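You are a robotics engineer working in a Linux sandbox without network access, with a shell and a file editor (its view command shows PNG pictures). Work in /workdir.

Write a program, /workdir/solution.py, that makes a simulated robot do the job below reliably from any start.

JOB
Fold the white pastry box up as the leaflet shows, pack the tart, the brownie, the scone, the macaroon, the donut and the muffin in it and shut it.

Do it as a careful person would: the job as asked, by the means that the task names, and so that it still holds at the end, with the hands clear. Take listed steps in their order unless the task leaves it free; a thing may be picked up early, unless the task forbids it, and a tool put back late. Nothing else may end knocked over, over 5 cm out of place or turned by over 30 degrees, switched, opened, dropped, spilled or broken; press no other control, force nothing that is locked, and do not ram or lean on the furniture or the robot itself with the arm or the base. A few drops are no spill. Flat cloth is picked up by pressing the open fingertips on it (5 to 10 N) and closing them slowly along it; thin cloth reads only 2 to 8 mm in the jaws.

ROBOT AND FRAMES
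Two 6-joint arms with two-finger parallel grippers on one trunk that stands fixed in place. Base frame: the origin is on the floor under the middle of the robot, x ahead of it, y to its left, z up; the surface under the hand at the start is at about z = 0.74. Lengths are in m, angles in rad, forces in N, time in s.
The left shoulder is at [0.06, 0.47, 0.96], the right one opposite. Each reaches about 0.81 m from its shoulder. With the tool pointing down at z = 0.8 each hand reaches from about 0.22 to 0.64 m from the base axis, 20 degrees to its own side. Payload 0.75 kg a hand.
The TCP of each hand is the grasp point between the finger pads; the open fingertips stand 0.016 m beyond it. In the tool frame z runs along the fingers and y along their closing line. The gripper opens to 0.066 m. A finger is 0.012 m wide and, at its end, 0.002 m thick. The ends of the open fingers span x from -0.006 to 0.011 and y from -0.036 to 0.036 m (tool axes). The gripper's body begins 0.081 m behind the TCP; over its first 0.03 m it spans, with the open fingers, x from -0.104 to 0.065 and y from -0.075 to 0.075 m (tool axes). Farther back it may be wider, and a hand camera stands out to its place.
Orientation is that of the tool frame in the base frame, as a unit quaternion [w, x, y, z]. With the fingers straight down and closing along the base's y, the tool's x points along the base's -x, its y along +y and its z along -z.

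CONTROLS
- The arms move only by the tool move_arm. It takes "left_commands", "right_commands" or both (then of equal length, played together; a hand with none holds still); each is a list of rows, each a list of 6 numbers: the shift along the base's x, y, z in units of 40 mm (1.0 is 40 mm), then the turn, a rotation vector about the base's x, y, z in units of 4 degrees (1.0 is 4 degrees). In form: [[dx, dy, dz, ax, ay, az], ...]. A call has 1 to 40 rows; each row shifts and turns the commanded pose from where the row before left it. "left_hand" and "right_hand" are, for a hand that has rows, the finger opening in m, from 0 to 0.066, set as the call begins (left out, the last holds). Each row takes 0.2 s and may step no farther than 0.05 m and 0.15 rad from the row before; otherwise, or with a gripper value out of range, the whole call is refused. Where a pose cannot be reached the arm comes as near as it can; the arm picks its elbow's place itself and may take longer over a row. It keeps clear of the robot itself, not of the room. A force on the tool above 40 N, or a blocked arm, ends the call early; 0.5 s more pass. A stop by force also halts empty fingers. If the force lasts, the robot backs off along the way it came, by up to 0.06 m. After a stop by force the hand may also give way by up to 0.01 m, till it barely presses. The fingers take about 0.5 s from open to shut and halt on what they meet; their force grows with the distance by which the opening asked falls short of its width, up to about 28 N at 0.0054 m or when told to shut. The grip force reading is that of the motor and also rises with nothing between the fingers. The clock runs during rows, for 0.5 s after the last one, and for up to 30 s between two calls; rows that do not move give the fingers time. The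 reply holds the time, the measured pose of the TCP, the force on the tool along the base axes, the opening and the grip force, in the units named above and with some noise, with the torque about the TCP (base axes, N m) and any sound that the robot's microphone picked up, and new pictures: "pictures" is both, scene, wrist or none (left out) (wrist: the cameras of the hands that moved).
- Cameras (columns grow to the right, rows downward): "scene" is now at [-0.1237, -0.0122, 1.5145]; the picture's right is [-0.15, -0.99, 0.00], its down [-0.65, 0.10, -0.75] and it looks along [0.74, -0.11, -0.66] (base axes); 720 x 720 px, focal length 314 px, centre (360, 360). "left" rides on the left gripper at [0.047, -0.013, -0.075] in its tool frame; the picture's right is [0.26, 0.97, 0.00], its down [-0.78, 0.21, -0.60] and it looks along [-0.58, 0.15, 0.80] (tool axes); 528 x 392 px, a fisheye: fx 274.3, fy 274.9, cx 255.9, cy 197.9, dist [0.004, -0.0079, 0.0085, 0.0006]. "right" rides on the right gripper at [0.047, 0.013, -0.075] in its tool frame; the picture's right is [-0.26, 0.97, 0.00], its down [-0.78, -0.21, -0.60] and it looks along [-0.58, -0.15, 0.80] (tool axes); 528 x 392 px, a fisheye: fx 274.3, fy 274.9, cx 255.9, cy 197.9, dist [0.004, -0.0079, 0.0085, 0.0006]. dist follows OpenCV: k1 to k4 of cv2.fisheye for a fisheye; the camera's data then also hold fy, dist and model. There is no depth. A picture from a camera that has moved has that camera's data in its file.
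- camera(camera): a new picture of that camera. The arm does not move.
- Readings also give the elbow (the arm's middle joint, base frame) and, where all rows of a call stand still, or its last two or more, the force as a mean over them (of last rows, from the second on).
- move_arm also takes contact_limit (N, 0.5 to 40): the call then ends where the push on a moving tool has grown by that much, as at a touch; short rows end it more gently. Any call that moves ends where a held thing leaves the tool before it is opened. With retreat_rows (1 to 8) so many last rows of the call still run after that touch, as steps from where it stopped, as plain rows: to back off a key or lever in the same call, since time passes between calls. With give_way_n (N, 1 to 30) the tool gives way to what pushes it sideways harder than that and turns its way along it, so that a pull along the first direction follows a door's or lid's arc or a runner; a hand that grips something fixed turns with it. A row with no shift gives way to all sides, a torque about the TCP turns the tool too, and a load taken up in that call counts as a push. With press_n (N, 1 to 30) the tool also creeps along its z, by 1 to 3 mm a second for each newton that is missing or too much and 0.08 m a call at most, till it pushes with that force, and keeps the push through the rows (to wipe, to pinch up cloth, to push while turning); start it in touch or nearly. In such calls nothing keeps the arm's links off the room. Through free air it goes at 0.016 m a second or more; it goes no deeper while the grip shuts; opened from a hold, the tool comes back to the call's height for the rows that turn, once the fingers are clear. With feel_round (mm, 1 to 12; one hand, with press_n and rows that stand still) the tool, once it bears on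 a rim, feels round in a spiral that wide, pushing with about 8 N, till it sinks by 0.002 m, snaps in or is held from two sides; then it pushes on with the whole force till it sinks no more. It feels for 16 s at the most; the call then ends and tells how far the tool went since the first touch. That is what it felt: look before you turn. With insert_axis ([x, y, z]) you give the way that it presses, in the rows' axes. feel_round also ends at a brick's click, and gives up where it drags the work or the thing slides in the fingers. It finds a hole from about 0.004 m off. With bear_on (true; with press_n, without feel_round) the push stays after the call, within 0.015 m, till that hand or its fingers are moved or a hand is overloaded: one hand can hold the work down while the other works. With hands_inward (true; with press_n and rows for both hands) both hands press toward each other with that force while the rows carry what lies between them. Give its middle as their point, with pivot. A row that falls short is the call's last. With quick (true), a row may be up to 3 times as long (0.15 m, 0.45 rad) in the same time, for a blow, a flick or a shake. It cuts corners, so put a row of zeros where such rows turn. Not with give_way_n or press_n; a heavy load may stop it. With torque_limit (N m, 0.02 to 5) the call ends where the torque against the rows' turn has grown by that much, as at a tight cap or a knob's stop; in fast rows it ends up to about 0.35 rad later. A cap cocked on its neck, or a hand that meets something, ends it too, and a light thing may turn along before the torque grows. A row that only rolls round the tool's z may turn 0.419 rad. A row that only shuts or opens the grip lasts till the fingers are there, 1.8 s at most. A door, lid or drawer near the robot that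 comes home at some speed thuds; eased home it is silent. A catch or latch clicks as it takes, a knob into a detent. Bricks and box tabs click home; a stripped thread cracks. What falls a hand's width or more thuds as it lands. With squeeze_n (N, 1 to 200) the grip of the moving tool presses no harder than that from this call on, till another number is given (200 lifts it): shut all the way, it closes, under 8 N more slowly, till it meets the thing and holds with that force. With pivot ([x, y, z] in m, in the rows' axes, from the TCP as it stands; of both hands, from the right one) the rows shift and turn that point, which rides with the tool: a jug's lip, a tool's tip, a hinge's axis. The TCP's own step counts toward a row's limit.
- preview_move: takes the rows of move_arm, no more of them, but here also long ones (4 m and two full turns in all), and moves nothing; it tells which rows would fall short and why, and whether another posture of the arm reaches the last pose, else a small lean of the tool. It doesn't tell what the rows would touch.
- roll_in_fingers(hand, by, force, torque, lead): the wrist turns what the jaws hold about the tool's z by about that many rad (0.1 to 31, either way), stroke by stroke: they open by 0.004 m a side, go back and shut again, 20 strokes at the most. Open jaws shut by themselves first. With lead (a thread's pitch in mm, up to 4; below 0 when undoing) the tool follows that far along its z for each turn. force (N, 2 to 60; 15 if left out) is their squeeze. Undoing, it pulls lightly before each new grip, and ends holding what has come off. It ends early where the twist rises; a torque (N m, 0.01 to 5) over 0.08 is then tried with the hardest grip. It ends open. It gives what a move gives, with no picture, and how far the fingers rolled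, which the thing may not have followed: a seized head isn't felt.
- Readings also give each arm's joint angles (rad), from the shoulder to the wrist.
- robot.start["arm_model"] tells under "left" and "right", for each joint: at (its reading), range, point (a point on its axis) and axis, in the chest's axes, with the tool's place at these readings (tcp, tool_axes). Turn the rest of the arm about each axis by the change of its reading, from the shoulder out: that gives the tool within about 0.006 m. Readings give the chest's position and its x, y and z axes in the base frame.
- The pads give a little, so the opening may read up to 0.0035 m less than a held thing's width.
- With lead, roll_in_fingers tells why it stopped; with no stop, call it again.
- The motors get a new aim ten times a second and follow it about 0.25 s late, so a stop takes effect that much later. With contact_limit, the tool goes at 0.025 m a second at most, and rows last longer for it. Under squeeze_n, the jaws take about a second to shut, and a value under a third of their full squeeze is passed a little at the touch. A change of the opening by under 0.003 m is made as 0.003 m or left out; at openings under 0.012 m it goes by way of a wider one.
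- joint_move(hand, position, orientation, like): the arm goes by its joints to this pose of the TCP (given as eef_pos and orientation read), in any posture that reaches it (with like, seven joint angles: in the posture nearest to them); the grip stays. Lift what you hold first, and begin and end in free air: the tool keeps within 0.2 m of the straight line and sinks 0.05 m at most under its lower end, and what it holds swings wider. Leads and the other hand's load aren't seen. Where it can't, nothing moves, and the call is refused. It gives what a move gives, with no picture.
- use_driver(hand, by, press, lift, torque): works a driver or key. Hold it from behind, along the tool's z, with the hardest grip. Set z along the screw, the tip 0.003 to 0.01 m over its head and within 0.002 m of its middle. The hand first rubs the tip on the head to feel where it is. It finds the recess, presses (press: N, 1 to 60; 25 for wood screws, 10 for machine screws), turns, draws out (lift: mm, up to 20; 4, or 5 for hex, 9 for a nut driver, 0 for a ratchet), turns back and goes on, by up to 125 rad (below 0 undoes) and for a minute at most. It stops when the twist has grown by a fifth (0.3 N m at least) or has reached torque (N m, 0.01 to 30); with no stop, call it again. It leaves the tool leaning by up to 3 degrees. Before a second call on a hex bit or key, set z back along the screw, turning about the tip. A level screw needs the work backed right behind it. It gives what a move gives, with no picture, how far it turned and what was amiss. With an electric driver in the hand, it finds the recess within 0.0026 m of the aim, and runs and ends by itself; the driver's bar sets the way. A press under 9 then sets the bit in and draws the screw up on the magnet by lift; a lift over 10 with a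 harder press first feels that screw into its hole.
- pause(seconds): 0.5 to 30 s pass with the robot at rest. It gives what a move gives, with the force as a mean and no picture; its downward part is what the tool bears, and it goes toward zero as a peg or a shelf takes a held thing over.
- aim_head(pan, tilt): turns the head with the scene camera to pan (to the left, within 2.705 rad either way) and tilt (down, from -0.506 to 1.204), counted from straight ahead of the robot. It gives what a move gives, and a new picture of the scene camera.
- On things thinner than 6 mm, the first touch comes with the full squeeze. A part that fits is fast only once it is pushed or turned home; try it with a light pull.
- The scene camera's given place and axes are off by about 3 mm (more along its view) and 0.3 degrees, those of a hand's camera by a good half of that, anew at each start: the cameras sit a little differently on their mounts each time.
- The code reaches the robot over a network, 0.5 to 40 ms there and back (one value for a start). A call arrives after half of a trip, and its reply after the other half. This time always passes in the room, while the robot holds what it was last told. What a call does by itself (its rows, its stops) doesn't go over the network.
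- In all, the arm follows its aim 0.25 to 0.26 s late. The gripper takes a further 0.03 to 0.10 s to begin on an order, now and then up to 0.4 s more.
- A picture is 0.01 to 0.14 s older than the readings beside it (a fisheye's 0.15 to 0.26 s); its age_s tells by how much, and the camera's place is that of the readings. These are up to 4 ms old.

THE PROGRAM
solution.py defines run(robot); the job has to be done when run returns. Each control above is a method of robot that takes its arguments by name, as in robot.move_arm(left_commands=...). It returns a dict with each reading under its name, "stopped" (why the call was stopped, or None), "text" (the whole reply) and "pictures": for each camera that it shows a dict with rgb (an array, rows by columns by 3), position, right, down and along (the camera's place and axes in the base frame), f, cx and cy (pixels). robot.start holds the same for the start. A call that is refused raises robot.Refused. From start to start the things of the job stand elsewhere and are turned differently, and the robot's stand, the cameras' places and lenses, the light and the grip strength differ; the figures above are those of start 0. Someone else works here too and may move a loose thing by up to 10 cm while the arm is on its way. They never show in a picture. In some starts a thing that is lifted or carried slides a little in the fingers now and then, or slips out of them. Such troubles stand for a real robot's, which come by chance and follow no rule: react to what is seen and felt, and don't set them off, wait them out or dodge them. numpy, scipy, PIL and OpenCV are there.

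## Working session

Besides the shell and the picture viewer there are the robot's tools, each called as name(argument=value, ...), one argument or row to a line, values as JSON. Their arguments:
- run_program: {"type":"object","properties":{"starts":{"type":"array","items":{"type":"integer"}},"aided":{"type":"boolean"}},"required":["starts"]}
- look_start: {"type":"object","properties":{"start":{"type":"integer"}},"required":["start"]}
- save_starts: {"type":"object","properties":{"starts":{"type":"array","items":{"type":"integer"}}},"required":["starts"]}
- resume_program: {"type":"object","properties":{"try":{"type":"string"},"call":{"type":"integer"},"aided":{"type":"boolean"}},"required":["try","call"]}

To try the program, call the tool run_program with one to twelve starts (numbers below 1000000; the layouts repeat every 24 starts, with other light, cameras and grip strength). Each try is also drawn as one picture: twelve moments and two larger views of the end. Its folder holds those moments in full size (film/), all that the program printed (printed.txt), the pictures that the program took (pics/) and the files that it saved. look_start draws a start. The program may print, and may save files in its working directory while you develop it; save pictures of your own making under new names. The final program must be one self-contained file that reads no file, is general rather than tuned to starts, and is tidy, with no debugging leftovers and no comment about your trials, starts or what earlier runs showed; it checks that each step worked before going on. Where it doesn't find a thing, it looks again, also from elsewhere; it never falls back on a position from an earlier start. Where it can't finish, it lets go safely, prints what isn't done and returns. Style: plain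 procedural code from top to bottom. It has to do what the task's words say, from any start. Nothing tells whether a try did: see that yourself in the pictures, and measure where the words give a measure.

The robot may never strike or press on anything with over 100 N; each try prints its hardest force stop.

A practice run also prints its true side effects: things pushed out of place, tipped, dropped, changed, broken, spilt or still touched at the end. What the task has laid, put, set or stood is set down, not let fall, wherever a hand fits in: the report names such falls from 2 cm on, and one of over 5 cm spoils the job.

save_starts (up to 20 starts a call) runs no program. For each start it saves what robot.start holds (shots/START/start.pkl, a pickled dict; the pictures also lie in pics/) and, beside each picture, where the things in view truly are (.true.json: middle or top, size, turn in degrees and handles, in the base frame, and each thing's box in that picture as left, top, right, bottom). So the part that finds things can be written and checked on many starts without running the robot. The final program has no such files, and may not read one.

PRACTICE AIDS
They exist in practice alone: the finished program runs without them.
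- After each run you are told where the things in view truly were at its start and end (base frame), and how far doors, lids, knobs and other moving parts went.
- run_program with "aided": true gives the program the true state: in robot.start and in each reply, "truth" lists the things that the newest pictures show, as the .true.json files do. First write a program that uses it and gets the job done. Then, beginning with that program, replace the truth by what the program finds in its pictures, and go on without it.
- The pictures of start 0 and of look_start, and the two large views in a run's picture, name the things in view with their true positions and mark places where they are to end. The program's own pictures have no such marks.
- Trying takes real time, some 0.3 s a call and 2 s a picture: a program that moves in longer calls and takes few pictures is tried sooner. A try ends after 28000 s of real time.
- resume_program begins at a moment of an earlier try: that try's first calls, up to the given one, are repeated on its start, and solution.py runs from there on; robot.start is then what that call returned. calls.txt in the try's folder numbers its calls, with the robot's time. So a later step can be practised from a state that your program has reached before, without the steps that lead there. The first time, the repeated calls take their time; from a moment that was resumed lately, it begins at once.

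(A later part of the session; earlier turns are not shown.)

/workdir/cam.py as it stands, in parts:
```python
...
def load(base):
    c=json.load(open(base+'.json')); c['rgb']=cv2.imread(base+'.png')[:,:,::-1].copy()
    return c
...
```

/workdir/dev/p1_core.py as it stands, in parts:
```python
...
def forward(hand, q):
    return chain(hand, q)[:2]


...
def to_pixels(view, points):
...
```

```bash
cd /workdir && wc -l dev/*.py && cat dev/p1_core.py
```

```text
   49 dev/base.py
   71 dev/dbg.py
   15 dev/e1.py
   16 dev/e2.py
   29 dev/e3.py
   19 dev/e4.py
   25 dev/e5.py
   21 dev/e6.py
   39 dev/e7.py
   16 dev/e8.py
   27 dev/kin.py
  184 dev/p1_core.py
  346 dev/p2_model.py
  166 dev/p3_move.py
 1023 total
"""Fold the white pastry box, pack the six pastries and shut the lid."""
import cv2
import numpy as np
from scipy.ndimage import map_coordinates
from scipy.optimize import least_squares
from scipy.spatial.transform import Rotation

HANDS = ('left', 'right')
TABLE = 0.74
CARD = 0.0015
UP = np.array([0.0, 0.0, 1.0])

state = {}


class GiveUp(Exception):
    """A step cannot be finished; the text says which."""


# ---------------------------------------------------------------- geometry

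def turn(axis, degrees):
    axis = np.asarray(axis, float)
    return Rotation.from_rotvec(axis / np.linalg.norm(axis) * np.radians(degrees)).as_matrix()


def about_z(a):
    c, s = np.cos(a), np.sin(a)
    return np.array([[c, -s, 0.0], [s, c, 0.0], [0.0, 0.0, 1.0]])


def about_y(a):
    c, s = np.cos(a), np.sin(a)
    return np.array([[c, 0.0, s], [0.0, 1.0, 0.0], [-s, 0.0, c]])


def rotvec(matrix):
    return Rotation.from_matrix(matrix).as_rotvec()


def from_rotvec(vector):
    return Rotation.from_rotvec(vector).as_matrix()


def unit(v):
    v = np.asarray(v, float)
    return v / np.maximum(np.linalg.norm(v, axis=-1, keepdims=True), 1e-12)


def wrap(angle):
    return (angle + np.pi) % (2 * np.pi) - np.pi


# ---------------------------------------------------------------- arm kinematics

SHOULDER = {'left': np.array([0.06, 0.47, 0.96]), 'right': np.array([0.06, -0.47, 0.96])}
JOINT_SIGN = {'left': np.array([-1, 1, 1, -1, 1, -1]), 'right': np.ones(6)}
UPPER_ARM, ELBOW_BEND, FOREARM, WRIST_TO_TCP = 0.30594, 0.1974, 0.3, 0.1998
JOINT_LOW = np.array([-3.0, -1.78, 0.2, -3.0, -1.8, -3.0])
JOINT_HIGH = np.array([3.0, 1.17, 3.05, 3.0, 2.15, 3.0])


def chain(hand, q):
    """Tool position and axes, and a point on and the direction of each joint's axis."""
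    waist = about_z(q[0])
    shoulder = SHOULDER[hand]
    elbow = shoulder + UPPER_ARM * (waist @ about_y(q[1] + ELBOW_BEND))[:, 2]
    forearm = waist @ about_y(q[1] + q[2])
    wrist = elbow + FOREARM * forearm[:, 2]
    rolled = forearm @ about_z(q[3])
    tool = rolled @ about_y(q[4]) @ about_z(q[5])
    points = np.array([shoulder, shoulder, elbow, wrist, wrist, wrist])
    axes = np.array([waist[:, 2], waist[:, 1], waist[:, 1], forearm[:, 2], rolled[:, 1], tool[:, 2]])
    return wrist + WRIST_TO_TCP * tool[:, 2], tool, points, axes


def forward(hand, q):
    return chain(hand, q)[:2]


def jacobian(hand, q):
    tcp, _, points, axes = chain(hand, q)
    return np.vstack([np.cross(axes, tcp - points).T, axes.T])


def inverse(hand, tcp, tool, near=None):
    """Joint angles for a pose; the wrist is bent the way that lies nearest to `near`."""
    w = tcp - WRIST_TO_TCP * tool[:, 2] - SHOULDER[hand]
    d = min(np.linalg.norm(w), UPPER_ARM + FOREARM - 1e-5)
    lean = np.arctan2(np.hypot(w[0], w[1]), w[2])
    a = np.arccos((UPPER_ARM ** 2 + d * d - FOREARM ** 2) / (2 * UPPER_ARM * d))
    b = np.arccos((FOREARM ** 2 + d * d - UPPER_ARM ** 2) / (2 * FOREARM * d))
    waist, shoulder = np.arctan2(w[1], w[0]), lean - a - ELBOW_BEND
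    m = (about_z(waist) @ about_y(lean + b)).T @ tool
    q = np.array([waist, shoulder, lean + b - shoulder, np.arctan2(m[1, 2], m[0, 2]),
                  np.arccos(np.clip(m[2, 2], -1, 1)), np.arctan2(m[2, 1], -m[2, 0])])
    if near is None:
        return q
    options = [near + wrap(x - near) for x in (q, q + [0, 0, 0, np.pi, -2 * q[4], np.pi])]
    return min(options, key=lambda x: np.abs(x - near).sum())


def gravity_torque(hand, q):
    _, tool, points, axes = chain(hand, q)
    shoulder, elbow, wrist = points[0], points[2], points[3]
    weights = ((7.8, 0.4 * shoulder + 0.6 * elbow, 2), (2.9, 0.6 * elbow + 0.4 * wrist, 3),
               (4.9, 0.15 * elbow + 0.85 * wrist, 4), (7.8, wrist + 0.1 * tool[:, 2], 6))
    torque = np.zeros(6)
    for weight, centre, joints in weights:
        arm = centre - points[:joints]
        torque[:joints] += weight * (arm[:, 0] * axes[:joints, 1] - arm[:, 1] * axes[:joints, 0])
    return torque


def read_joints(reply, hand):
    w, x, y, z = reply[hand + '_orientation']
    near = np.array(reply[hand + '_joint angles'])[[0, 1, 3, 4, 5, 6]] * JOINT_SIGN[hand]
    return inverse(hand, np.array(reply[hand + '_eef_pos']), Rotation.from_quat([x, y, z, w]).as_matrix(), near)


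# ---------------------------------------------------------------- cameras

def make_view(reply, camera):
    picture = reply['pictures'][camera]
    view = {'camera': camera, 'rgb': picture['rgb'].astype(np.float32),
            'focal': np.array([picture['f'], picture.get('fy', picture['f'])]),
            'centre': np.array([picture['cx'], picture['cy']]),
            'dist': picture.get('dist'),
            'pos': np.array(picture['position']),
            'axes': np.array([picture['right'], picture['down'], picture['along']]),
            'joints': {hand: read_joints(reply, hand) for hand in HANDS},
            'opening': {hand: reply[hand + '_grip_width'] for hand in HANDS}}
    view['given'] = (view['pos'], view['axes'])
    return view


def to_pixels(view, points):
    c = (np.asarray(points) - view['pos']) @ view['axes'].T
    if view['dist'] is None:
        return view['centre'] + view['focal'] * c[..., :2] / np.maximum(c[..., 2:], 1e-3)
    r = np.maximum(np.hypot(c[..., 0], c[..., 1]), 1e-9)
    t = np.minimum(np.arctan2(r, c[..., 2]), 1.6)
    k = view['dist']
    bent = t * (1 + t ** 2 * (k[0] + t ** 2 * (k[1] + t ** 2 * (k[2] + t ** 2 * k[3]))))
    return view['centre'] + view['focal'] * c[..., :2] * (bent / r)[..., None]


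def to_rays(view, pixels):
    n = (np.asarray(pixels, float) - view['centre']) / view['focal']
    if view['dist'] is None:
        return unit(np.concatenate([n, np.ones_like(n[..., :1])], -1)) @ view['axes']
    bent = np.maximum(np.linalg.norm(n, axis=-1, keepdims=True), 1e-9)
    k, t = view['dist'], bent
    for _ in range(6):
        t = bent / (1 + t ** 2 * (k[0] + t ** 2 * (k[1] + t ** 2 * (k[2] + t ** 2 * k[3]))))
    return np.concatenate([n / bent * np.sin(t), np.cos(t)], -1) @ view['axes']


def on_level(view, pixels, z):
    rays = to_rays(view, pixels)
    return view['pos'] + rays * (z - view['pos'][2]) / np.minimum(rays[..., 2:], -1e-3)


def sample(image, pixels, order=1):
    return map_coordinates(image, [pixels[..., 1], pixels[..., 0]], order=order)


def picture_normals(view, points, along, outward):
    """Pixels of edge points, and unit normals of the edges in the picture that point outward."""
    pixels = to_pixels(view, points)
    normals = unit(to_pixels(view, points + 0.0005 * along) - pixels)[:, ::-1] * [1, -1]
    side = ((to_pixels(view, points + 0.0005 * outward) - pixels) * normals).sum(1)
    return pixels, normals * np.where(side < 0, -1, 1)[:, None]


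def peak(scores, offsets):
    """Place and height of the highest score of each row, and whether it lies inside the row."""
    best = scores.argmax(1)
    k = np.clip(best, 1, scores.shape[1] - 2)
    rows = np.arange(len(k))
    before, here, after = scores[rows, k - 1], scores[rows, k], scores[rows, k + 1]
    bend = np.minimum(before - 2 * here + after, -1e-6)
    return offsets[k] + np.clip(0.5 * (before - after) / bend, -1, 1) * (offsets[1] - offsets[0]), here, best == k
```

```bash
cd /workdir && cat dev/p2_model.py
```

```text
# ---------------------------------------------------------------- the box
# Box frame: origin in the middle of the floor, +y toward the lid, z up from the table.
# A panel: parent, a point on its crease, the way it reaches from there, its outline when flat.

SIDE_X, EAR_Y, END_Y, WALL = 0.101, 0.102, 0.1045, 0.052
LID_X, LID_START, LID_END = 0.0975, 0.1565, 0.3585


def rectangle(half_width, y0, y1):
    return [(-half_width, y0), (half_width, y0), (half_width, y1), (-half_width, y1)]


def build_panels():
    panels = {
        'floor': (None, (0, 0), (0, 1), rectangle(SIDE_X, -END_Y, END_Y)),
        'front': ('floor', (0, -END_Y), (0, -1), rectangle(0.1015, -END_Y, -0.1565)),
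        'top': ('front', (0, -0.1565), (0, -1), rectangle(0.0995, -0.1565, -0.1612)),
        'inner': ('top', (0, -0.1612), (0, -1), rectangle(0.099, -0.1612, -0.2105)),
        'back': ('floor', (0, END_Y), (0, 1), rectangle(0.1015, END_Y, LID_START)),
        'lid': ('back', (0, LID_START), (0, 1), rectangle(LID_X, LID_START, LID_END)),
        'flap': ('lid', (0, LID_END), (0, 1), [(-0.095, LID_END), (0.095, LID_END), (0.081, 0.4025), (-0.081, 0.4025)]),
    }
    for s, tag in ((-1, '-'), (1, '+')):
        shapes = {
            'side': ('floor', (SIDE_X, 0), (1, 0), [(SIDE_X, -EAR_Y), (0.153, -EAR_Y), (0.153, EAR_Y), (SIDE_X, EAR_Y)]),
            'front ear': ('side' + tag, (0.127, -EAR_Y), (0, -1),
                          [(0.103, -EAR_Y), (0.153, -EAR_Y), (0.153, -0.14), (0.142, -0.16), (0.103, -0.16)]),
            'back ear': ('side' + tag, (0.127, EAR_Y), (0, 1),
                         [(0.103, EAR_Y), (0.153, EAR_Y), (0.153, 0.138), (0.142, 0.1585), (0.103, 0.1585)]),
            'wing': ('lid', (LID_X, 0.258), (1, 0),
                     [(LID_X, 0.162), (LID_X, 0.353), (0.1405, 0.337), (0.1405, 0.21), (0.125, 0.182), (0.11, 0.167)]),
        }
        for name, (parent, crease, reach, outline) in shapes.items():
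            panels[name + tag] = (parent, (s * crease[0], crease[1]), (s * reach[0], reach[1]),
                                  [(s * x, y) for x, y in outline])
    return panels


PANELS = build_panels()
HINGES = [name for name in PANELS if name != 'floor']


def inside_outline(outline, points):
    """Whether flat points lie in a convex outline."""
    a = np.array(outline)
    edge = np.roll(a, -1, 0) - a
    rel = points[..., None, :] - a
    cross = edge[:, 0] * rel[..., 1] - edge[:, 1] * rel[..., 0]
    return (cross >= 0).all(-1) | (cross <= 0).all(-1)


def build_marks(spacing=0.006):
    """Points along the panels' outlines: panel, place, direction, outward normal, and the panel
    that lies beyond the point on the flat blank, if there is one."""
    marks = []
    for name, (parent, crease, reach, outline) in PANELS.items():
        corners = np.array(outline)
        for a, b in zip(corners, np.roll(corners, -1, 0)):
            length = np.linalg.norm(b - a)
            along = (b - a) / length
            normal = np.array([along[1], -along[0]])
            normal *= np.sign(normal @ (a - corners.mean(0)))
            for d in np.arange(0.004, length - 0.003, spacing):
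                p = a + along * d
                beyond = [n for n in PANELS if n != name and inside_outline(PANELS[n][3], p + normal * 0.004)]
                marks.append((name, p, along, normal, beyond[0] if beyond else ''))
    return {key: np.array([m[i] for m in marks]) for i, key in enumerate(('panel', 'at', 'along', 'out', 'beyond'))}


MARKS = build_marks()


def panel_frames(box, angles):
    """Rotation and shift of each panel, from the flat blank to the base frame."""
    frames = {'floor': (about_z(box[2]), np.array([box[0], box[1], TABLE + CARD / 2]))}
    for name, angle in zip(HINGES, angles):
        parent, crease, reach, _ = PANELS[name]
        axis, pivot = np.array([reach[1], -reach[0], 0.0]), np.array([crease[0], crease[1], 0.0])
        k = np.array([[0, 0, axis[1]], [0, 0, -axis[0]], [-axis[1], axis[0], 0.0]])
        fold = np.eye(3) + np.sin(angle) * k + (1 - np.cos(angle)) * k @ k
        rotation, shift = frames[parent]
        frames[name] = (rotation @ fold, shift + rotation @ (pivot - fold @ pivot))
    return frames


def place_marks(frames, chosen, key='at'):
    placed = np.zeros((len(chosen), 3))
    names = MARKS['panel'][chosen]
    for name in set(names):
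        rotation, shift = frames[name]
        mine = names == name
        placed[mine] = MARKS[key][chosen[mine]] @ rotation[:, :2].T + (shift if key == 'at' else 0)
    return placed


# ---------------------------------------------------------------- what is known, and how well
# One vector holds the arms' joint offsets and camera tilts, the scene camera's error,
# the box's pose, its crease angles, and the chance error of the picture at hand.

ARM = {'left': np.arange(0, 14), 'right': np.arange(14, 28)}
SCENE, BOX, CHANCE = np.arange(28, 34), np.arange(34, 37), np.arange(37, 43)
CREASE = {name: 43 + i for i, name in enumerate(HINGES)}
CREASES = np.array(list(CREASE.values()))


def start_estimate():
    spread = np.full(43 + len(HINGES), 0.002)
    for hand in HANDS:
        spread[ARM[hand]] = [0.02, 0.015, 0.015, 0.05, 0.05, 0.05] + [0.004] * 3 + [0.0015] * 3 + [0.001, 0.002]
    spread[SCENE] = [0.004] * 3 + [0.006] * 3
    state['x'], state['cov'] = np.zeros(len(spread)), np.diag(spread ** 2)


def loosen(indices, spread):
    state['cov'][indices, indices] += np.square(spread)


def reset(indices, value, spread):
    state['x'][indices] = value
    state['cov'][indices, :] = 0
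    state['cov'][:, indices] = 0
    state['cov'][indices, indices] = np.square(spread)


def joint_error(hand, q, x):
    error = x[ARM[hand]][:6].copy()
    error[1:3] += x[ARM[hand]][12:14] * (gravity_torque(hand, q)[1:3] - [6.0, 3.5])
    return error


def true_pose(hand, q, x=None):
    x = state['x'] if x is None else x
    tcp, tool = forward(hand, q + joint_error(hand, q, x))
    return tcp + x[ARM[hand]][9:12], tool


def joints_for(hand, tcp, tool, near):
    x = state['x']
    q = inverse(hand, tcp - x[ARM[hand]][9:12], tool, near)
    return q - joint_error(hand, q, x)


def place_camera(view, x):
    """Put the view's camera where the estimate x has it."""
    camera = view['camera']
    if camera == 'scene':
        pos, axes = view['given'][0] + x[SCENE[:3]], view['given'][1] @ from_rotvec(x[SCENE[3:]]).T
    else:
        tcp, tool = true_pose(camera, view['joints'][camera], x)
        mount_pos, mount_axes = state['mount'][camera]
        pos, axes = tcp + tool @ mount_pos, mount_axes @ from_rotvec(x[ARM[camera]][6:9]).T @ tool.T
    view['pos'], view['axes'] = pos + x[CHANCE[:3]], axes @ from_rotvec(x[CHANCE[3:]]).T


def finger_edges(opening):
    """Points on the outline of the two fingertips in the tool frame, with direction and outward side."""
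    points, along, outward = [], [], []
    for s in (1, -1):
        near, far = np.array([0.0093, s * (opening / 2 - 0.0002), 0.016]), np.array([-0.0009, s * (opening / 2 - 0.0002), 0.016])
        edges = ((near, far, (0, 0, 1), 0.25, 0.75), (near, near + [0.0046, s * 0.0181, -0.03], (1, s, 0), 0.1, 0.7),
                 (far, far + [-0.0106, s * 0.0028, -0.03], (-1, -s, 0), 0.1, 0.7))
        for a, b, side, first, last in edges:
            for t in np.linspace(first, last, 9):
                points.append(a + t * (b - a))
                along.append(unit(b - a))
                outward.append(side)
    return np.array(points), np.array(along), np.array(outward, float)


def find_mount(view):
    """The hand camera's pose in the tool frame, from where it sees its own open fingertips."""
    hand = view['camera']
    tcp, tool = forward(hand, view['joints'][hand])
    nominal = tool.T @ (view['given'][0] - tcp)
    local = dict(view, pos=nominal, axes=view['given'][1] @ tool)
    grey = cv2.GaussianBlur(np.sqrt(view['rgb'].mean(2)), (0, 0), 0.7)
    points, along, outward = finger_edges(view['opening'][hand])
    shift = np.zeros(3)
    for reach in (14, 9, 5, 3, 2):
        local['pos'] = nominal + shift
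        pixels, normals = picture_normals(local, points, along, outward)
        offsets = np.arange(-reach, reach + 0.1, 0.5)
        line = pixels[:, None] + offsets[:, None] * normals[:, None]
        offset, height, good = peak(sample(grey, line + normals[:, None]) - sample(grey, line - normals[:, None]), offsets)
        good &= height > 1
        seen = pixels + offset[:, None] * normals

        def misfit(s):
            local['pos'] = nominal + s
            return np.r_[((to_pixels(local, points) - seen) * normals).sum(1)[good], s / 0.004]

        shift = least_squares(misfit, shift, loss='cauchy', f_scale=max(0.5, reach / 5), x_scale=0.001).x
    return nominal + shift, local['axes']


def prepare(view):
    """Filtered pictures: card against wood, plain brightness, and where no dark thing is near."""
    if 'card' not in view:
        logs = np.log(view['rgb'] + 8)
        blur = 0.6 if view['camera'] == 'scene' else 0.9
        grey = view['rgb'].mean(2)
        view['card'] = cv2.GaussianBlur(view['rgb'][..., 2] - 0.6 * view['rgb'][..., 0], (0, 0), blur)
        view['grey'] = cv2.GaussianBlur(logs.mean(2), (0, 0), blur)
        view['level'] = np.percentile(grey, 90)
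        view['card'] *= 200 / view['level']
        light = (cv2.GaussianBlur(grey, (0, 0), 1) > 0.4 * view['level']).astype(np.uint8)
        view['clear'] = cv2.erode(light, np.ones((3, 3) if view['camera'] == 'scene' else (7, 7)),
                                  borderType=cv2.BORDER_CONSTANT, borderValue=0)
    return view


def hidden_by_box(view, frames, points, margin=0.004):
    """Whether a panel lies between the camera and each point."""
    hidden = np.zeros(len(points), bool)
    back = view['pos'] - points
    length = np.linalg.norm(back, axis=1)
    for name, (rotation, shift) in frames.items():
        start, way = (points - shift) @ rotation, back @ rotation
        t = -start[:, 2] / np.where(np.abs(way[:, 2]) < 1e-9, 1e-9, way[:, 2])
        hidden |= (t * length > margin) & (t < 1) & inside_outline(PANELS[name][3], start[:, :2] + t[:, None] * way[:, :2])
    return hidden


def measure_marks(view, x, reach):
    """Look for the box's edges and creases within `reach` pixels of where x puts them."""
    place_camera(view, x)
    frames = panel_frames(x[BOX], x[CREASES])
    everything = np.arange(len(MARKS['panel']))
    points = place_marks(frames, everything)
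    along, out = place_marks(frames, everything, 'along'), place_marks(frames, everything, 'out')
    pixels, normals = picture_normals(view, points, along, out)
    rays = unit(points - view['pos'])
    usable = (rays @ view['axes'][2] > 0.3) & ~hidden_by_box(view, frames, points)
    past = points + 3 * rays * 0.1 + 0.008 * (out - rays * (out * rays).sum(1, keepdims=True))
    over_card = hidden_by_box(view, frames, past, 0.0)
    child = np.array([n != '' and PANELS[n][0] == p for p, n in zip(MARKS['panel'], MARKS['beyond'])])
    bend = np.array([abs(x[CREASE[n]]) if c else 9.0 for c, n in zip(child, MARKS['beyond'])])
    valley = child & (bend < 0.1) & ~np.isin(MARKS['beyond'], ('top', 'inner', 'front'))
    outline = ~over_card
    offsets = np.arange(-reach, reach + 0.1, 0.5)
    line = pixels[:, None] + offsets[:, None] * normals[:, None]
    n = normals[:, None]
    step = sample(view['card'], line - n) - sample(view['card'], line + n)
    width = np.clip(0.005 * view['focal'][0] / np.linalg.norm(points - view['pos'], axis=1), 2, 8)[:, None, None]
    dip = np.minimum(sample(view['grey'], line - width * n), sample(view['grey'], line + width * n)) - sample(view['grey'], line)
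    scores = np.where(outline[:, None], step / 8, dip / 0.012) * sample(view['clear'], line, 0)
    offset, height, good = peak(scores, offsets)
    wanted = usable & (sample(view['clear'], pixels, 0) > 0) & (outline | (valley & (reach <= 5)))
    chosen = np.flatnonzero(wanted & good & (height > 1))
    seen = (pixels + offset[:, None] * normals)[chosen]
    return chosen, seen, normals[chosen], np.where(outline, 1.0, 2.0)[chosen], wanted


def fit_view(view, reaches=(8, 5, 3, 2), first=None):
    """Refine the estimate with one picture. Returns which marks were wanted and which were met."""
    prepare(view)
    scene = view['camera'] == 'scene'
    reset(CHANCE, 0, [0.0005] * 3 + [0.001] * 3 if scene else [0.0006] * 3 + [0.002] * 3)
    prior, information = state['x'].copy(), np.linalg.inv(state['cov'])
    x = prior.copy() if first is None else first.copy()
    free = [i for i in CREASES if state['cov'][i, i] > 0.01 ** 2]
    active = np.r_[SCENE if scene else ARM[view['camera']], BOX, CHANCE, free].astype(int)
    for reach in reaches:
        chosen, seen, normals, noise, wanted = measure_marks(view, x, reach)

        def misfit(y):
            place_camera(view, y)
            pixels = to_pixels(view, place_marks(panel_frames(y[BOX], y[CREASES]), chosen))
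            return ((pixels - seen) * normals).sum(1) / noise

        residual = misfit(x)
        slope = np.zeros((len(chosen), len(x)))
        for i in active:
            y = x.copy()
            y[i] += 1e-5
            slope[:, i] = (misfit(y) - residual) / 1e-5
        change = np.zeros(len(x))
        for scale in (max(0.7, reach / 2), max(0.7, reach / 3), max(0.6, reach / 5), max(0.5, reach / 6)):
            weight = 1 / (1 + ((residual + slope @ change) / scale) ** 2) / 2.0 ** 2
            total = information + slope.T @ (slope * weight[:, None])
            change = np.linalg.solve(total, information @ (prior - x) - slope.T @ (weight * residual))
        x = x + change
    met = np.zeros(len(wanted), bool)
    met[chosen[np.abs(misfit(x)) < 1.2]] = True
    place_camera(view, x)
    view['fit'] = (x, np.linalg.inv(total))
    view['wanted'], view['met'] = wanted, met
    return met.sum(), met.sum() / max(wanted.sum(), 1)


def accept(view):
    state['x'], state['cov'] = view['fit'][0].copy(), view['fit'][1].copy()
    state['x'][CHANCE] = 0


def edge_field(view, blur):
    """Gradient of the card picture, blurred, with strong edges capped and dark things left out."""
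    card = prepare(view)['card']
    gradient = np.stack([cv2.Sobel(card, cv2.CV_32F, 1, 0), cv2.Sobel(card, cv2.CV_32F, 0, 1)], -1) / 8
    size = np.linalg.norm(gradient, axis=-1, keepdims=True)
    gradient *= view['clear'][..., None] * np.clip(size - 2, 0, 6) / np.maximum(size, 1e-6) / 6
    return cv2.GaussianBlur(gradient, (0, 0), blur)


def rough_aim(view):
    """Turn a hand camera's view until the blank's outline meets the picture's edges."""
    x = state['x'].copy()
    x[CHANCE] = 0
    place_camera(view, x)
    frames = panel_frames(x[BOX], x[CREASES])
    rim = np.flatnonzero(MARKS['beyond'] == '')
    points = place_marks(frames, rim)
    _, normals = picture_normals(view, points, place_marks(frames, rim, 'along'), place_marks(frames, rim, 'out'))
    field = edge_field(view, 3.5)
    steps = np.radians(np.arange(-9, 9.1, 1.2))
    turns = np.stack(np.meshgrid(steps, steps, steps[1::2]), -1).reshape(-1, 3) @ view['axes']
    pixels = to_pixels(view, view['pos'] + np.einsum('kji,nj->kni', from_rotvec(turns), points - view['pos']))
    score = -(sample(field[..., 0], pixels, 0) * normals[:, 0] + sample(field[..., 1], pixels, 0) * normals[:, 1]).sum(1)
    x[CHANCE[3:]] = turns[score.argmax()]
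    return x


def find_blank(view):
    """Search the whole table for the flat blank's outline; returns its pose and the match's score."""
    cell, low = 0.005, np.array([-0.35, -0.9])
    grid = np.stack(np.meshgrid(np.arange(300), np.arange(400), indexing='ij'), -1) * cell + low
    points = np.dstack([grid, np.full(grid.shape[:2], TABLE)])
    pixels = to_pixels(view, points)
    ahead = (points - view['pos']) @ view['axes'][2] > 0.05
    prepare(view)
    field = edge_field({'card': sample(view['card'], pixels), 'clear': sample(view['clear'], pixels, 0) * ahead}, 1.0)
    rim = MARKS['beyond'] == ''
    best = (-np.inf, None)
    for yaw in np.radians(np.arange(-180, 180, 2.0)):
        rotation = about_z(yaw)[:2, :2]
        cells, normals = np.round(MARKS['at'][rim] @ rotation.T / cell).astype(int), MARKS['out'][rim] @ rotation.T
        score = np.zeros((120, 220), np.float32)
        for (i, j), (nx, ny) in zip(cells[::2] + 90, normals[::2].astype(np.float32)):
            window = field[i:i + 120, j:j + 220]
            score -= window[..., 1] * nx + window[..., 0] * ny
        i, j = np.unravel_index(score.argmax(), score.shape)
        if score[i, j] > best[0]:
            best = (score[i, j], np.r_[grid[i + 90, j + 90], yaw])
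    return best[1], best[0]
```

```bash
cd /workdir && cat dev/p3_move.py && cat dev/dbg.py && cat dev/e8.py
```

```text
# ---------------------------------------------------------------- moving the arms
# The joints sag and stick. Each command is therefore led by the sag, and by the friction band
# in the direction of travel; both are trimmed from what free moves really did.

SAG = np.array([0.0, 0.0038, 0.0017, 0.0, 0.02, 0.0])
BAND_FIXED = np.array([0.0025, 0.004, 0.007, 0.0025, 0.0025, 0.0025])
BAND_PER_LOAD = np.array([0.0, 0.002, 0.0, 0.0, 0.0, 0.0])
STIFFNESS = np.array([150.0, 265.0, 230.0, 50.0, 130.0, 20.0])
TIP = np.array([0.004, 0.0, 0.016])
OPEN = 0.066


def start_arms(robot):
    reply = robot.start
    state['robot'], state['reply'], state['arm'] = robot, reply, {}
    for hand in HANDS:
        q = read_joints(reply, hand)
        aim = forward(hand, q - 0.4 * SAG * gravity_torque(hand, q))
        state['arm'][hand] = {'q': q, 'aim': aim, 'goal': forward(hand, q), 'opening': OPEN, 'push': np.zeros(6),
                              'trim': np.zeros((6, 2)), 'doubt': np.tile(np.diag([0.008 ** 2, 0.002 ** 2]), (6, 1, 1))}
        state['arm'][hand]['doubt'][1, 1, 1] = 0.004 ** 2


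def pose_now(hand):
    return true_pose(hand, state['arm'][hand]['q'])


def tip_now(hand, point=TIP):
    tcp, tool = pose_now(hand)
    return tcp + tool @ point


def tool_axes(heading, toward=None, lean=0.0):
    """Fingers down with the camera facing `heading` (rad), then tipped by `lean` degrees toward a direction."""
    tool = about_z(heading) @ np.diag([-1.0, 1.0, -1.0])
    return tool if not lean else turn(np.cross(toward, UP), lean) @ tool


def tip_pose(place, tool, point=TIP):
    """The pose that puts a point of the tool at a place."""
    return np.asarray(place) - tool @ point, tool


def fill_in(start, poses, step, degrees):
    rows = []
    for tcp, tool in poses:
        swing = rotvec(tool @ start[1].T)
        tip0, tip1 = start[0] + start[1] @ TIP, tcp + tool @ TIP
        n = max(1, int(np.ceil(max(np.linalg.norm(tip1 - tip0) / step, np.degrees(np.linalg.norm(swing)) / degrees) - 1e-6)))
        for k in range(1, n + 1):
            rows.append(tip_pose(tip0 + (tip1 - tip0) * k / n, from_rotvec(swing * k / n) @ start[1]))
        start = (tcp, tool)
    return rows


def pressing(force, point=TIP, way=-UP):
    """A push of so many newtons along a direction, given at a point of the tool."""
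    return np.r_[force * np.asarray(way, float), point]


def push_torque(hand, q, push):
    lever = forward(hand, q)[1] @ push[3:]
    return jacobian(hand, q).T @ np.r_[push[:3], np.cross(lever, push[:3])]


def sag_and_band(hand, q, torque=0.0):
    load, trim = gravity_torque(hand, q), state['arm'][hand]['trim']
    band = BAND_FIXED + BAND_PER_LOAD * np.abs(load - torque) + trim[:, 1]
    return trim[:, 0] - SAG * load + torque / STIFFNESS, np.maximum(band, 0.001)


def plan_rows(hand, poses, push):
    """Rows that make the arm pass through the poses while its push changes to `push`;
    and for each row its joints, travel sides and aim."""
    arm = state['arm'][hand]
    q, aim = arm['q'], arm['aim']
    lead, band = sag_and_band(hand, q, push_torque(hand, q, arm['push']))
    side = np.clip((inverse(hand, *aim, q) - q - lead) / band, -1, 1)
    plan = []
    for k, (tcp, tool) in enumerate(poses):
        wanted = joints_for(hand, tcp, tool, q)
        side = np.clip(side + (wanted - q) / (0.004 if push[:3].any() else 0.0015), -1, 1)
        q = wanted
        share = min(1.0, (k + 1) / min(3, len(poses)))
        lead, band = sag_and_band(hand, q, share * push_torque(hand, q, push) + (1 - share) * push_torque(hand, q, arm['push']))
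        target = forward(hand, q + lead + side * band)
        shift, swing = target[0] - aim[0], rotvec(target[1] @ aim[1].T)
        scale = min(1.0, 0.048 / max(np.linalg.norm(shift), 1e-9), 0.145 / max(np.linalg.norm(swing), 1e-9))
        row = np.round(np.r_[shift / 0.04, np.degrees(swing) / 4] * scale, 3)
        aim = (aim[0] + row[:3] * 0.04, from_rotvec(np.radians(row[3:] * 4)) @ aim[1])
        plan.append((row.tolist(), q, side, aim))
    return plan


def learn_friction(hand, wanted, side):
    arm = state['arm'][hand]
    for j in np.flatnonzero(np.abs(side) > 0.9):
        h = np.array([1.0, side[j]])
        gain = arm['doubt'][j] @ h / (h @ arm['doubt'][j] @ h + 0.004 ** 2)
        arm['trim'][j] += gain * np.clip(wanted[j] - arm['q'][j], -0.03, 0.03)
        arm['doubt'][j] -= np.outer(gain, h @ arm['doubt'][j])


def take_reply(reply):
    state['reply'] = reply
    state['sounds'] = state.get('sounds', '') + ' '.join(line for line in reply['text'].split('\n') if 'click' in line or 'thud' in line)
    for hand in HANDS:
        if hand + '_eef_pos' in reply:
            state['arm'][hand]['q'] = read_joints(reply, hand)
    return reply


def move(paths, grip=None, push=None, step=0.022, degrees=5.0, touching=(), wait=0, look=False, **options):
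    """Take the hands in `paths` through their poses. `push` holds what hands press with, `touching`
    names others that may bear on something. Returns False if the robot stopped or fell short."""
    push = {hand: (push or {}).get(hand, np.zeros(6)) for hand in paths}
    poses = {hand: fill_in(state['arm'][hand]['goal'], path, step, degrees) for hand, path in paths.items()}
    count = max(len(p) for p in poses.values()) + wait + (1 if look else 0)
    plans = {hand: plan_rows(hand, p + p[-1:] * (count - len(p)), push[hand]) for hand, p in poses.items()}
    for hand, opening in (grip or {}).items():
        options[hand + '_hand'] = state['arm'][hand]['opening'] = opening
    for first in range(0, count, 40):
        last = min(first + 40, count)
        rows = {hand + '_commands': [entry[0] for entry in plan[first:last]] for hand, plan in plans.items()}
        reply = take_reply(state['robot'].move_arm(pictures='wrist' if look and last == count else 'none', **rows, **options))
        short = 'out of reach' in reply['text'] or 'short by' in reply['text']
        for hand, plan in plans.items():
            arm = state['arm'][hand]
            arm['aim'], arm['goal'] = plan[last - 1][3], poses[hand][min(last, len(poses[hand])) - 1]
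            arm['push'] = push[hand]
            arm['doubt'][:, 0, 0] += 0.0007 ** 2 + 0.003 ** 2 * min(1.0, np.abs(plan[last - 1][1] - plan[first][1])[:3].sum())
            if reply['stopped'] or short:
                arm['aim'], arm['goal'] = forward(hand, arm['q'] + sag_and_band(hand, arm['q'])[0]), pose_now(hand)
                arm['push'] = np.zeros(6)
                arm['doubt'][:, 0, 0] += 0.01 ** 2
            elif last == count and hand not in touching and not push[hand][:3].any():
                learn_friction(hand, *plan[-1][1:3])
        if reply['stopped'] or short:
            return False
    return True


def snapshot(camera):
    reply = dict(state['reply'], **state['robot'].camera(camera=camera))
    return make_view(take_reply(reply), camera)


def box_point(x, y, z=0.0):
    """A place given in the box frame, z from the table."""
    box = state['x'][BOX]
    return about_z(box[2]) @ [x, y, z] + [box[0], box[1], TABLE]


def box_way(x, y, z=0.0):
    return about_z(state['x'][BOX[2]]) @ np.array([x, y, z], float)


def in_box(place):
    box = state['x'][BOX]
    return (np.asarray(place) - [box[0], box[1], TABLE]) @ about_z(box[2])


def box_heading(degrees):
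    return state['x'][BOX[2]] + np.radians(degrees)


import pickle, time
np.set_printoptions(linewidth=200, precision=1, suppress=True)
LOG = []
def parts(r):
    out=[]
    for t in r.get('truth',[]):
        n=t['name'].replace('white pastry box','').strip().replace('left ','-').replace('right ','+').replace(' wall','').replace('lid ','')
        if 'now' in t and abs(t['now'])>0.5: out.append(f"{n}={t['now']:.0f}")
        elif n=='': out.append(f"BOX{t['centre']} {t['yaw']:.0f} t{t['tilt']}")
    return ' | '.join(out)
_take=take_reply
def take_reply(reply):
    _take(reply); state['calls']=state.get('calls',0)+1
    if reply.get('pictures'): LOG.append((state['calls'],state.get('tag',''),reply,state['x'].copy(),state['cov'].copy()))
    extra=[l for l in reply['text'].split('\n') if l and not l.startswith(('left_','right_','chest','head','time','left joints','right joints','stops so far'))]
    if extra: print('  !!',state['calls'],[e[:150] for e in extra])
    return reply
def say(tag,hand,point=TIP):
    a=state['arm'][hand]; p,R=pose_now(hand); g=a['goal']; r=state['reply']
    print(state['calls'],tag,hand[0],'tip',in_box(p+R@point)*1000,'err',(p+R@point-g[0]-g[1]@point)@about_z(state['x'][BOX[2]])*1000,np.degrees(rotvec(R@g[1].T)),'F',np.array(r[hand+'_ft_force']).round(),'w%.1f/%.0f'%(r[hand+'_grip_width']*1000,r[hand+'_finger_force']),parts(r) if r.get('pictures') else '')
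def dump():
    pickle.dump((LOG,state['mount']),open('log.pkl','wb'))
def save_state():
    s={k:v for k,v in state.items() if k not in('robot','reply','views')}
    pickle.dump(s,open('state_%d.pkl'%state['calls'],'wb'))
def view_pose(hand,target,heading,lean,height):
    way=np.array([np.cos(heading),np.sin(heading),0]); tool=tool_axes(heading,way,lean)
    down=np.radians(26+lean)
    cam=np.array([target[0],target[1],TABLE+height])-way*height*np.tan(down)
    return cam-tool@state['mount'][hand][0],tool
def setup(robot):
    start_estimate(); start_arms(robot); state['calls']=0
    V={c:make_view(robot.start,c) for c in robot.start['pictures']}
    state['mount']={h:find_mount(V[h]) for h in HANDS}
    pose,sc=find_blank(V['scene']); reset(BOX,pose,[0.02,0.02,0.05])
    fit_view(V['scene'],(4,3,2,2)); accept(V['scene'])
    fit_view(V['left'],(12,8,5,3,2),rough_aim(V['left'])); accept(V['left'])
    for h in HANDS: state['arm'][h]['goal']=pose_now(h)
    for hand,looks in (('left',((0,0.1,-60,-10,0.26),(0,-0.05,-100,15,0.2),(0,0.05,0,-20,0.2),(0.0,0.2,20,0,0.2))),('right',((0,-0.08,80,15,0.24),(0,-0.1,40,25,0.19),(0,-0.13,110,25,0.17)))):
        for k,(x,y,hd,lean,ht) in enumerate(looks):
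            move({hand:[view_pose(hand,box_point(x,y),np.radians(hd),lean,ht)]},look=True)
            v=make_view(state['reply'],hand)
            f=fit_view(v,(12,8,5,3,2),rough_aim(v) if k==0 else None); accept(v); say('cal %d %.2f'%f,hand)
        print(hand,state['x'][ARM[hand]]*1000,state['x'][BOX]*1000,state['arm'][hand]['trim'].T.ravel()*1000)
CALLS=[]
class Spy:
    def __init__(s,robot): s.r=robot; s.start=robot.start
    def __getattr__(s,name):
        f=getattr(s.r,name)
        def g(**k):
            r=f(**k); CALLS.append((name,k,{a:b for a,b in r.items() if a!='pictures'})); return r
        return g
def dump_calls():
    pickle.dump(CALLS,open('calls.pkl','wb'))
def heights(h):
    p,R=pose_now(h); w=state['reply'][h+'_grip_width']
    return np.array([in_box(p+R@[x,s*w/2,0.016])[2] for s in (1,-1) for x in (-0.001,0.009)])*1000
TRUE_NAMES={'left side':'side-','right side':'side+','left front ear':'front ear-','right front ear':'front ear+','left back ear':'back ear-','right back ear':'back ear+','front wall':'front','wall top':'top','inner wall':'inner','back wall':'back','lid':'lid','left lid wing':'wing-','right lid wing':'wing+','lid flap':'flap'}
def true_box(r):
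    T={t['name'].replace('white pastry box','').strip():t for t in r.get('truth',[])}
    if '' not in T: return None
    b=np.r_[T['']['centre'][:2],np.radians(T['']['yaw'])]
    return b
def follow_truth():
    r=state['reply']; b=true_box(r)
    if b is None: return
    if 'bias' not in state: state['bias']=state['x'][BOX]-b
    state['x'][BOX]=b+state['bias']
    for t in r['truth']:
        n=TRUE_NAMES.get(t['name'].replace('white pastry box','').strip())
        if n: state['x'][CREASE[n]]=np.radians(t['now'])
def run(robot):
    start_estimate(); start_arms(robot); state['calls']=0
    move({'right':[(np.array([0.3,-0.35,1.0]),tool_axes(0.3))]})
    robot.aim_head(pan=0.0,tilt=0.75)
    for k,(hd,lean,w) in enumerate(((0,-70,OPEN),(-90,-70,OPEN),(-90,-70,0.0),(-175,-70,0.0))):
        T=tool_axes(np.radians(hd))
        T=turn([1,0,0],-75)@T
        q=state['arm']['left']['q']
        p=np.array([0.22,-0.08,1.22])
        w_,x_,y_,z_=np.roll(Rotation.from_matrix(T).as_quat(),1)
        try:
            take_reply(robot.joint_move(hand='left',position=p.tolist(),orientation=[w_,x_,y_,z_]))
            robot.move_arm(left_commands=[[0]*6]*3,left_hand=w)
            v=snapshot('scene'); pickle.dump(v,open('v%d.pkl'%k,'wb'))
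        except Exception as e: print(e)
    print(robot.start['arm_model']['left'])
```

```bash
cd /workdir && cat > g1.py <<'E'
import pickle,numpy as np,cv2
exec(open('dev/p1_core.py').read())
ims=[]
for k in range(4):
    try: v=pickle.load(open('runs/017_start4/v%d.pkl'%k,'rb'))
    except Exception as e: print(e); continue
    tcp,tool=forward('left',v['joints']['left'])
    print(k,tcp,tool.round(2))
    c=to_pixels(v,tcp-0.06*tool[:,2]); S=4
    im=cv2.resize(np.clip(v['rgb']*1.0,0,255).astype(np.uint8)[...,::-1],None,fx=S,fy=S,interpolation=cv2.INTER_CUBIC)
    im=(255*(im/255.)**0.6).astype(np.uint8)
    ax=1 if k==0 else 0
    for a in np.arange(-0.1,0.101,0.02):
        for z in np.arange(-0.2,0.021,0.02):
            p=to_pixels(v,tcp+tool[:,ax]*a+tool[:,2]*z)*S+S/2
            cv2.circle(im,tuple(p.astype(int)),2,(0,0,255) if abs(a)>1e-6 and abs(z)>1e-6 else (0,255,0),-1)
    x,y=(c*S).astype(int)
    ims.append(im[max(0,y-330):y+330,max(0,x-480):x+480])
h=min(i.shape[0] for i in ims); w=min(i.shape[1] for i in ims)
ims=[i[:h,:w] for i in ims]
cv2.imwrite('pics/grip.png',np.vstack([np.hstack(ims[:2]),np.hstack(ims[2:4])]))
E
python g1.py
```

```text
0 [ 0.2244 -0.0889  1.1949] [[-1.   -0.02 -0.01]
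 [ 0.    0.3  -0.95]
 [ 0.02 -0.95 -0.3 ]]
1 [ 0.2243 -0.0884  1.1949] [[-0.02  1.   -0.  ]
 [ 0.3   0.   -0.96]
 [-0.95 -0.02 -0.3 ]]
2 [ 0.224  -0.0882  1.195 ] [[-0.02  1.   -0.  ]
 [ 0.3   0.   -0.96]
 [-0.95 -0.02 -0.3 ]]
3 [ 0.224  -0.0879  1.1954] [[ 0.99  0.1  -0.  ]
 [ 0.03 -0.3  -0.95]
 [-0.1   0.95 -0.3 ]]
```

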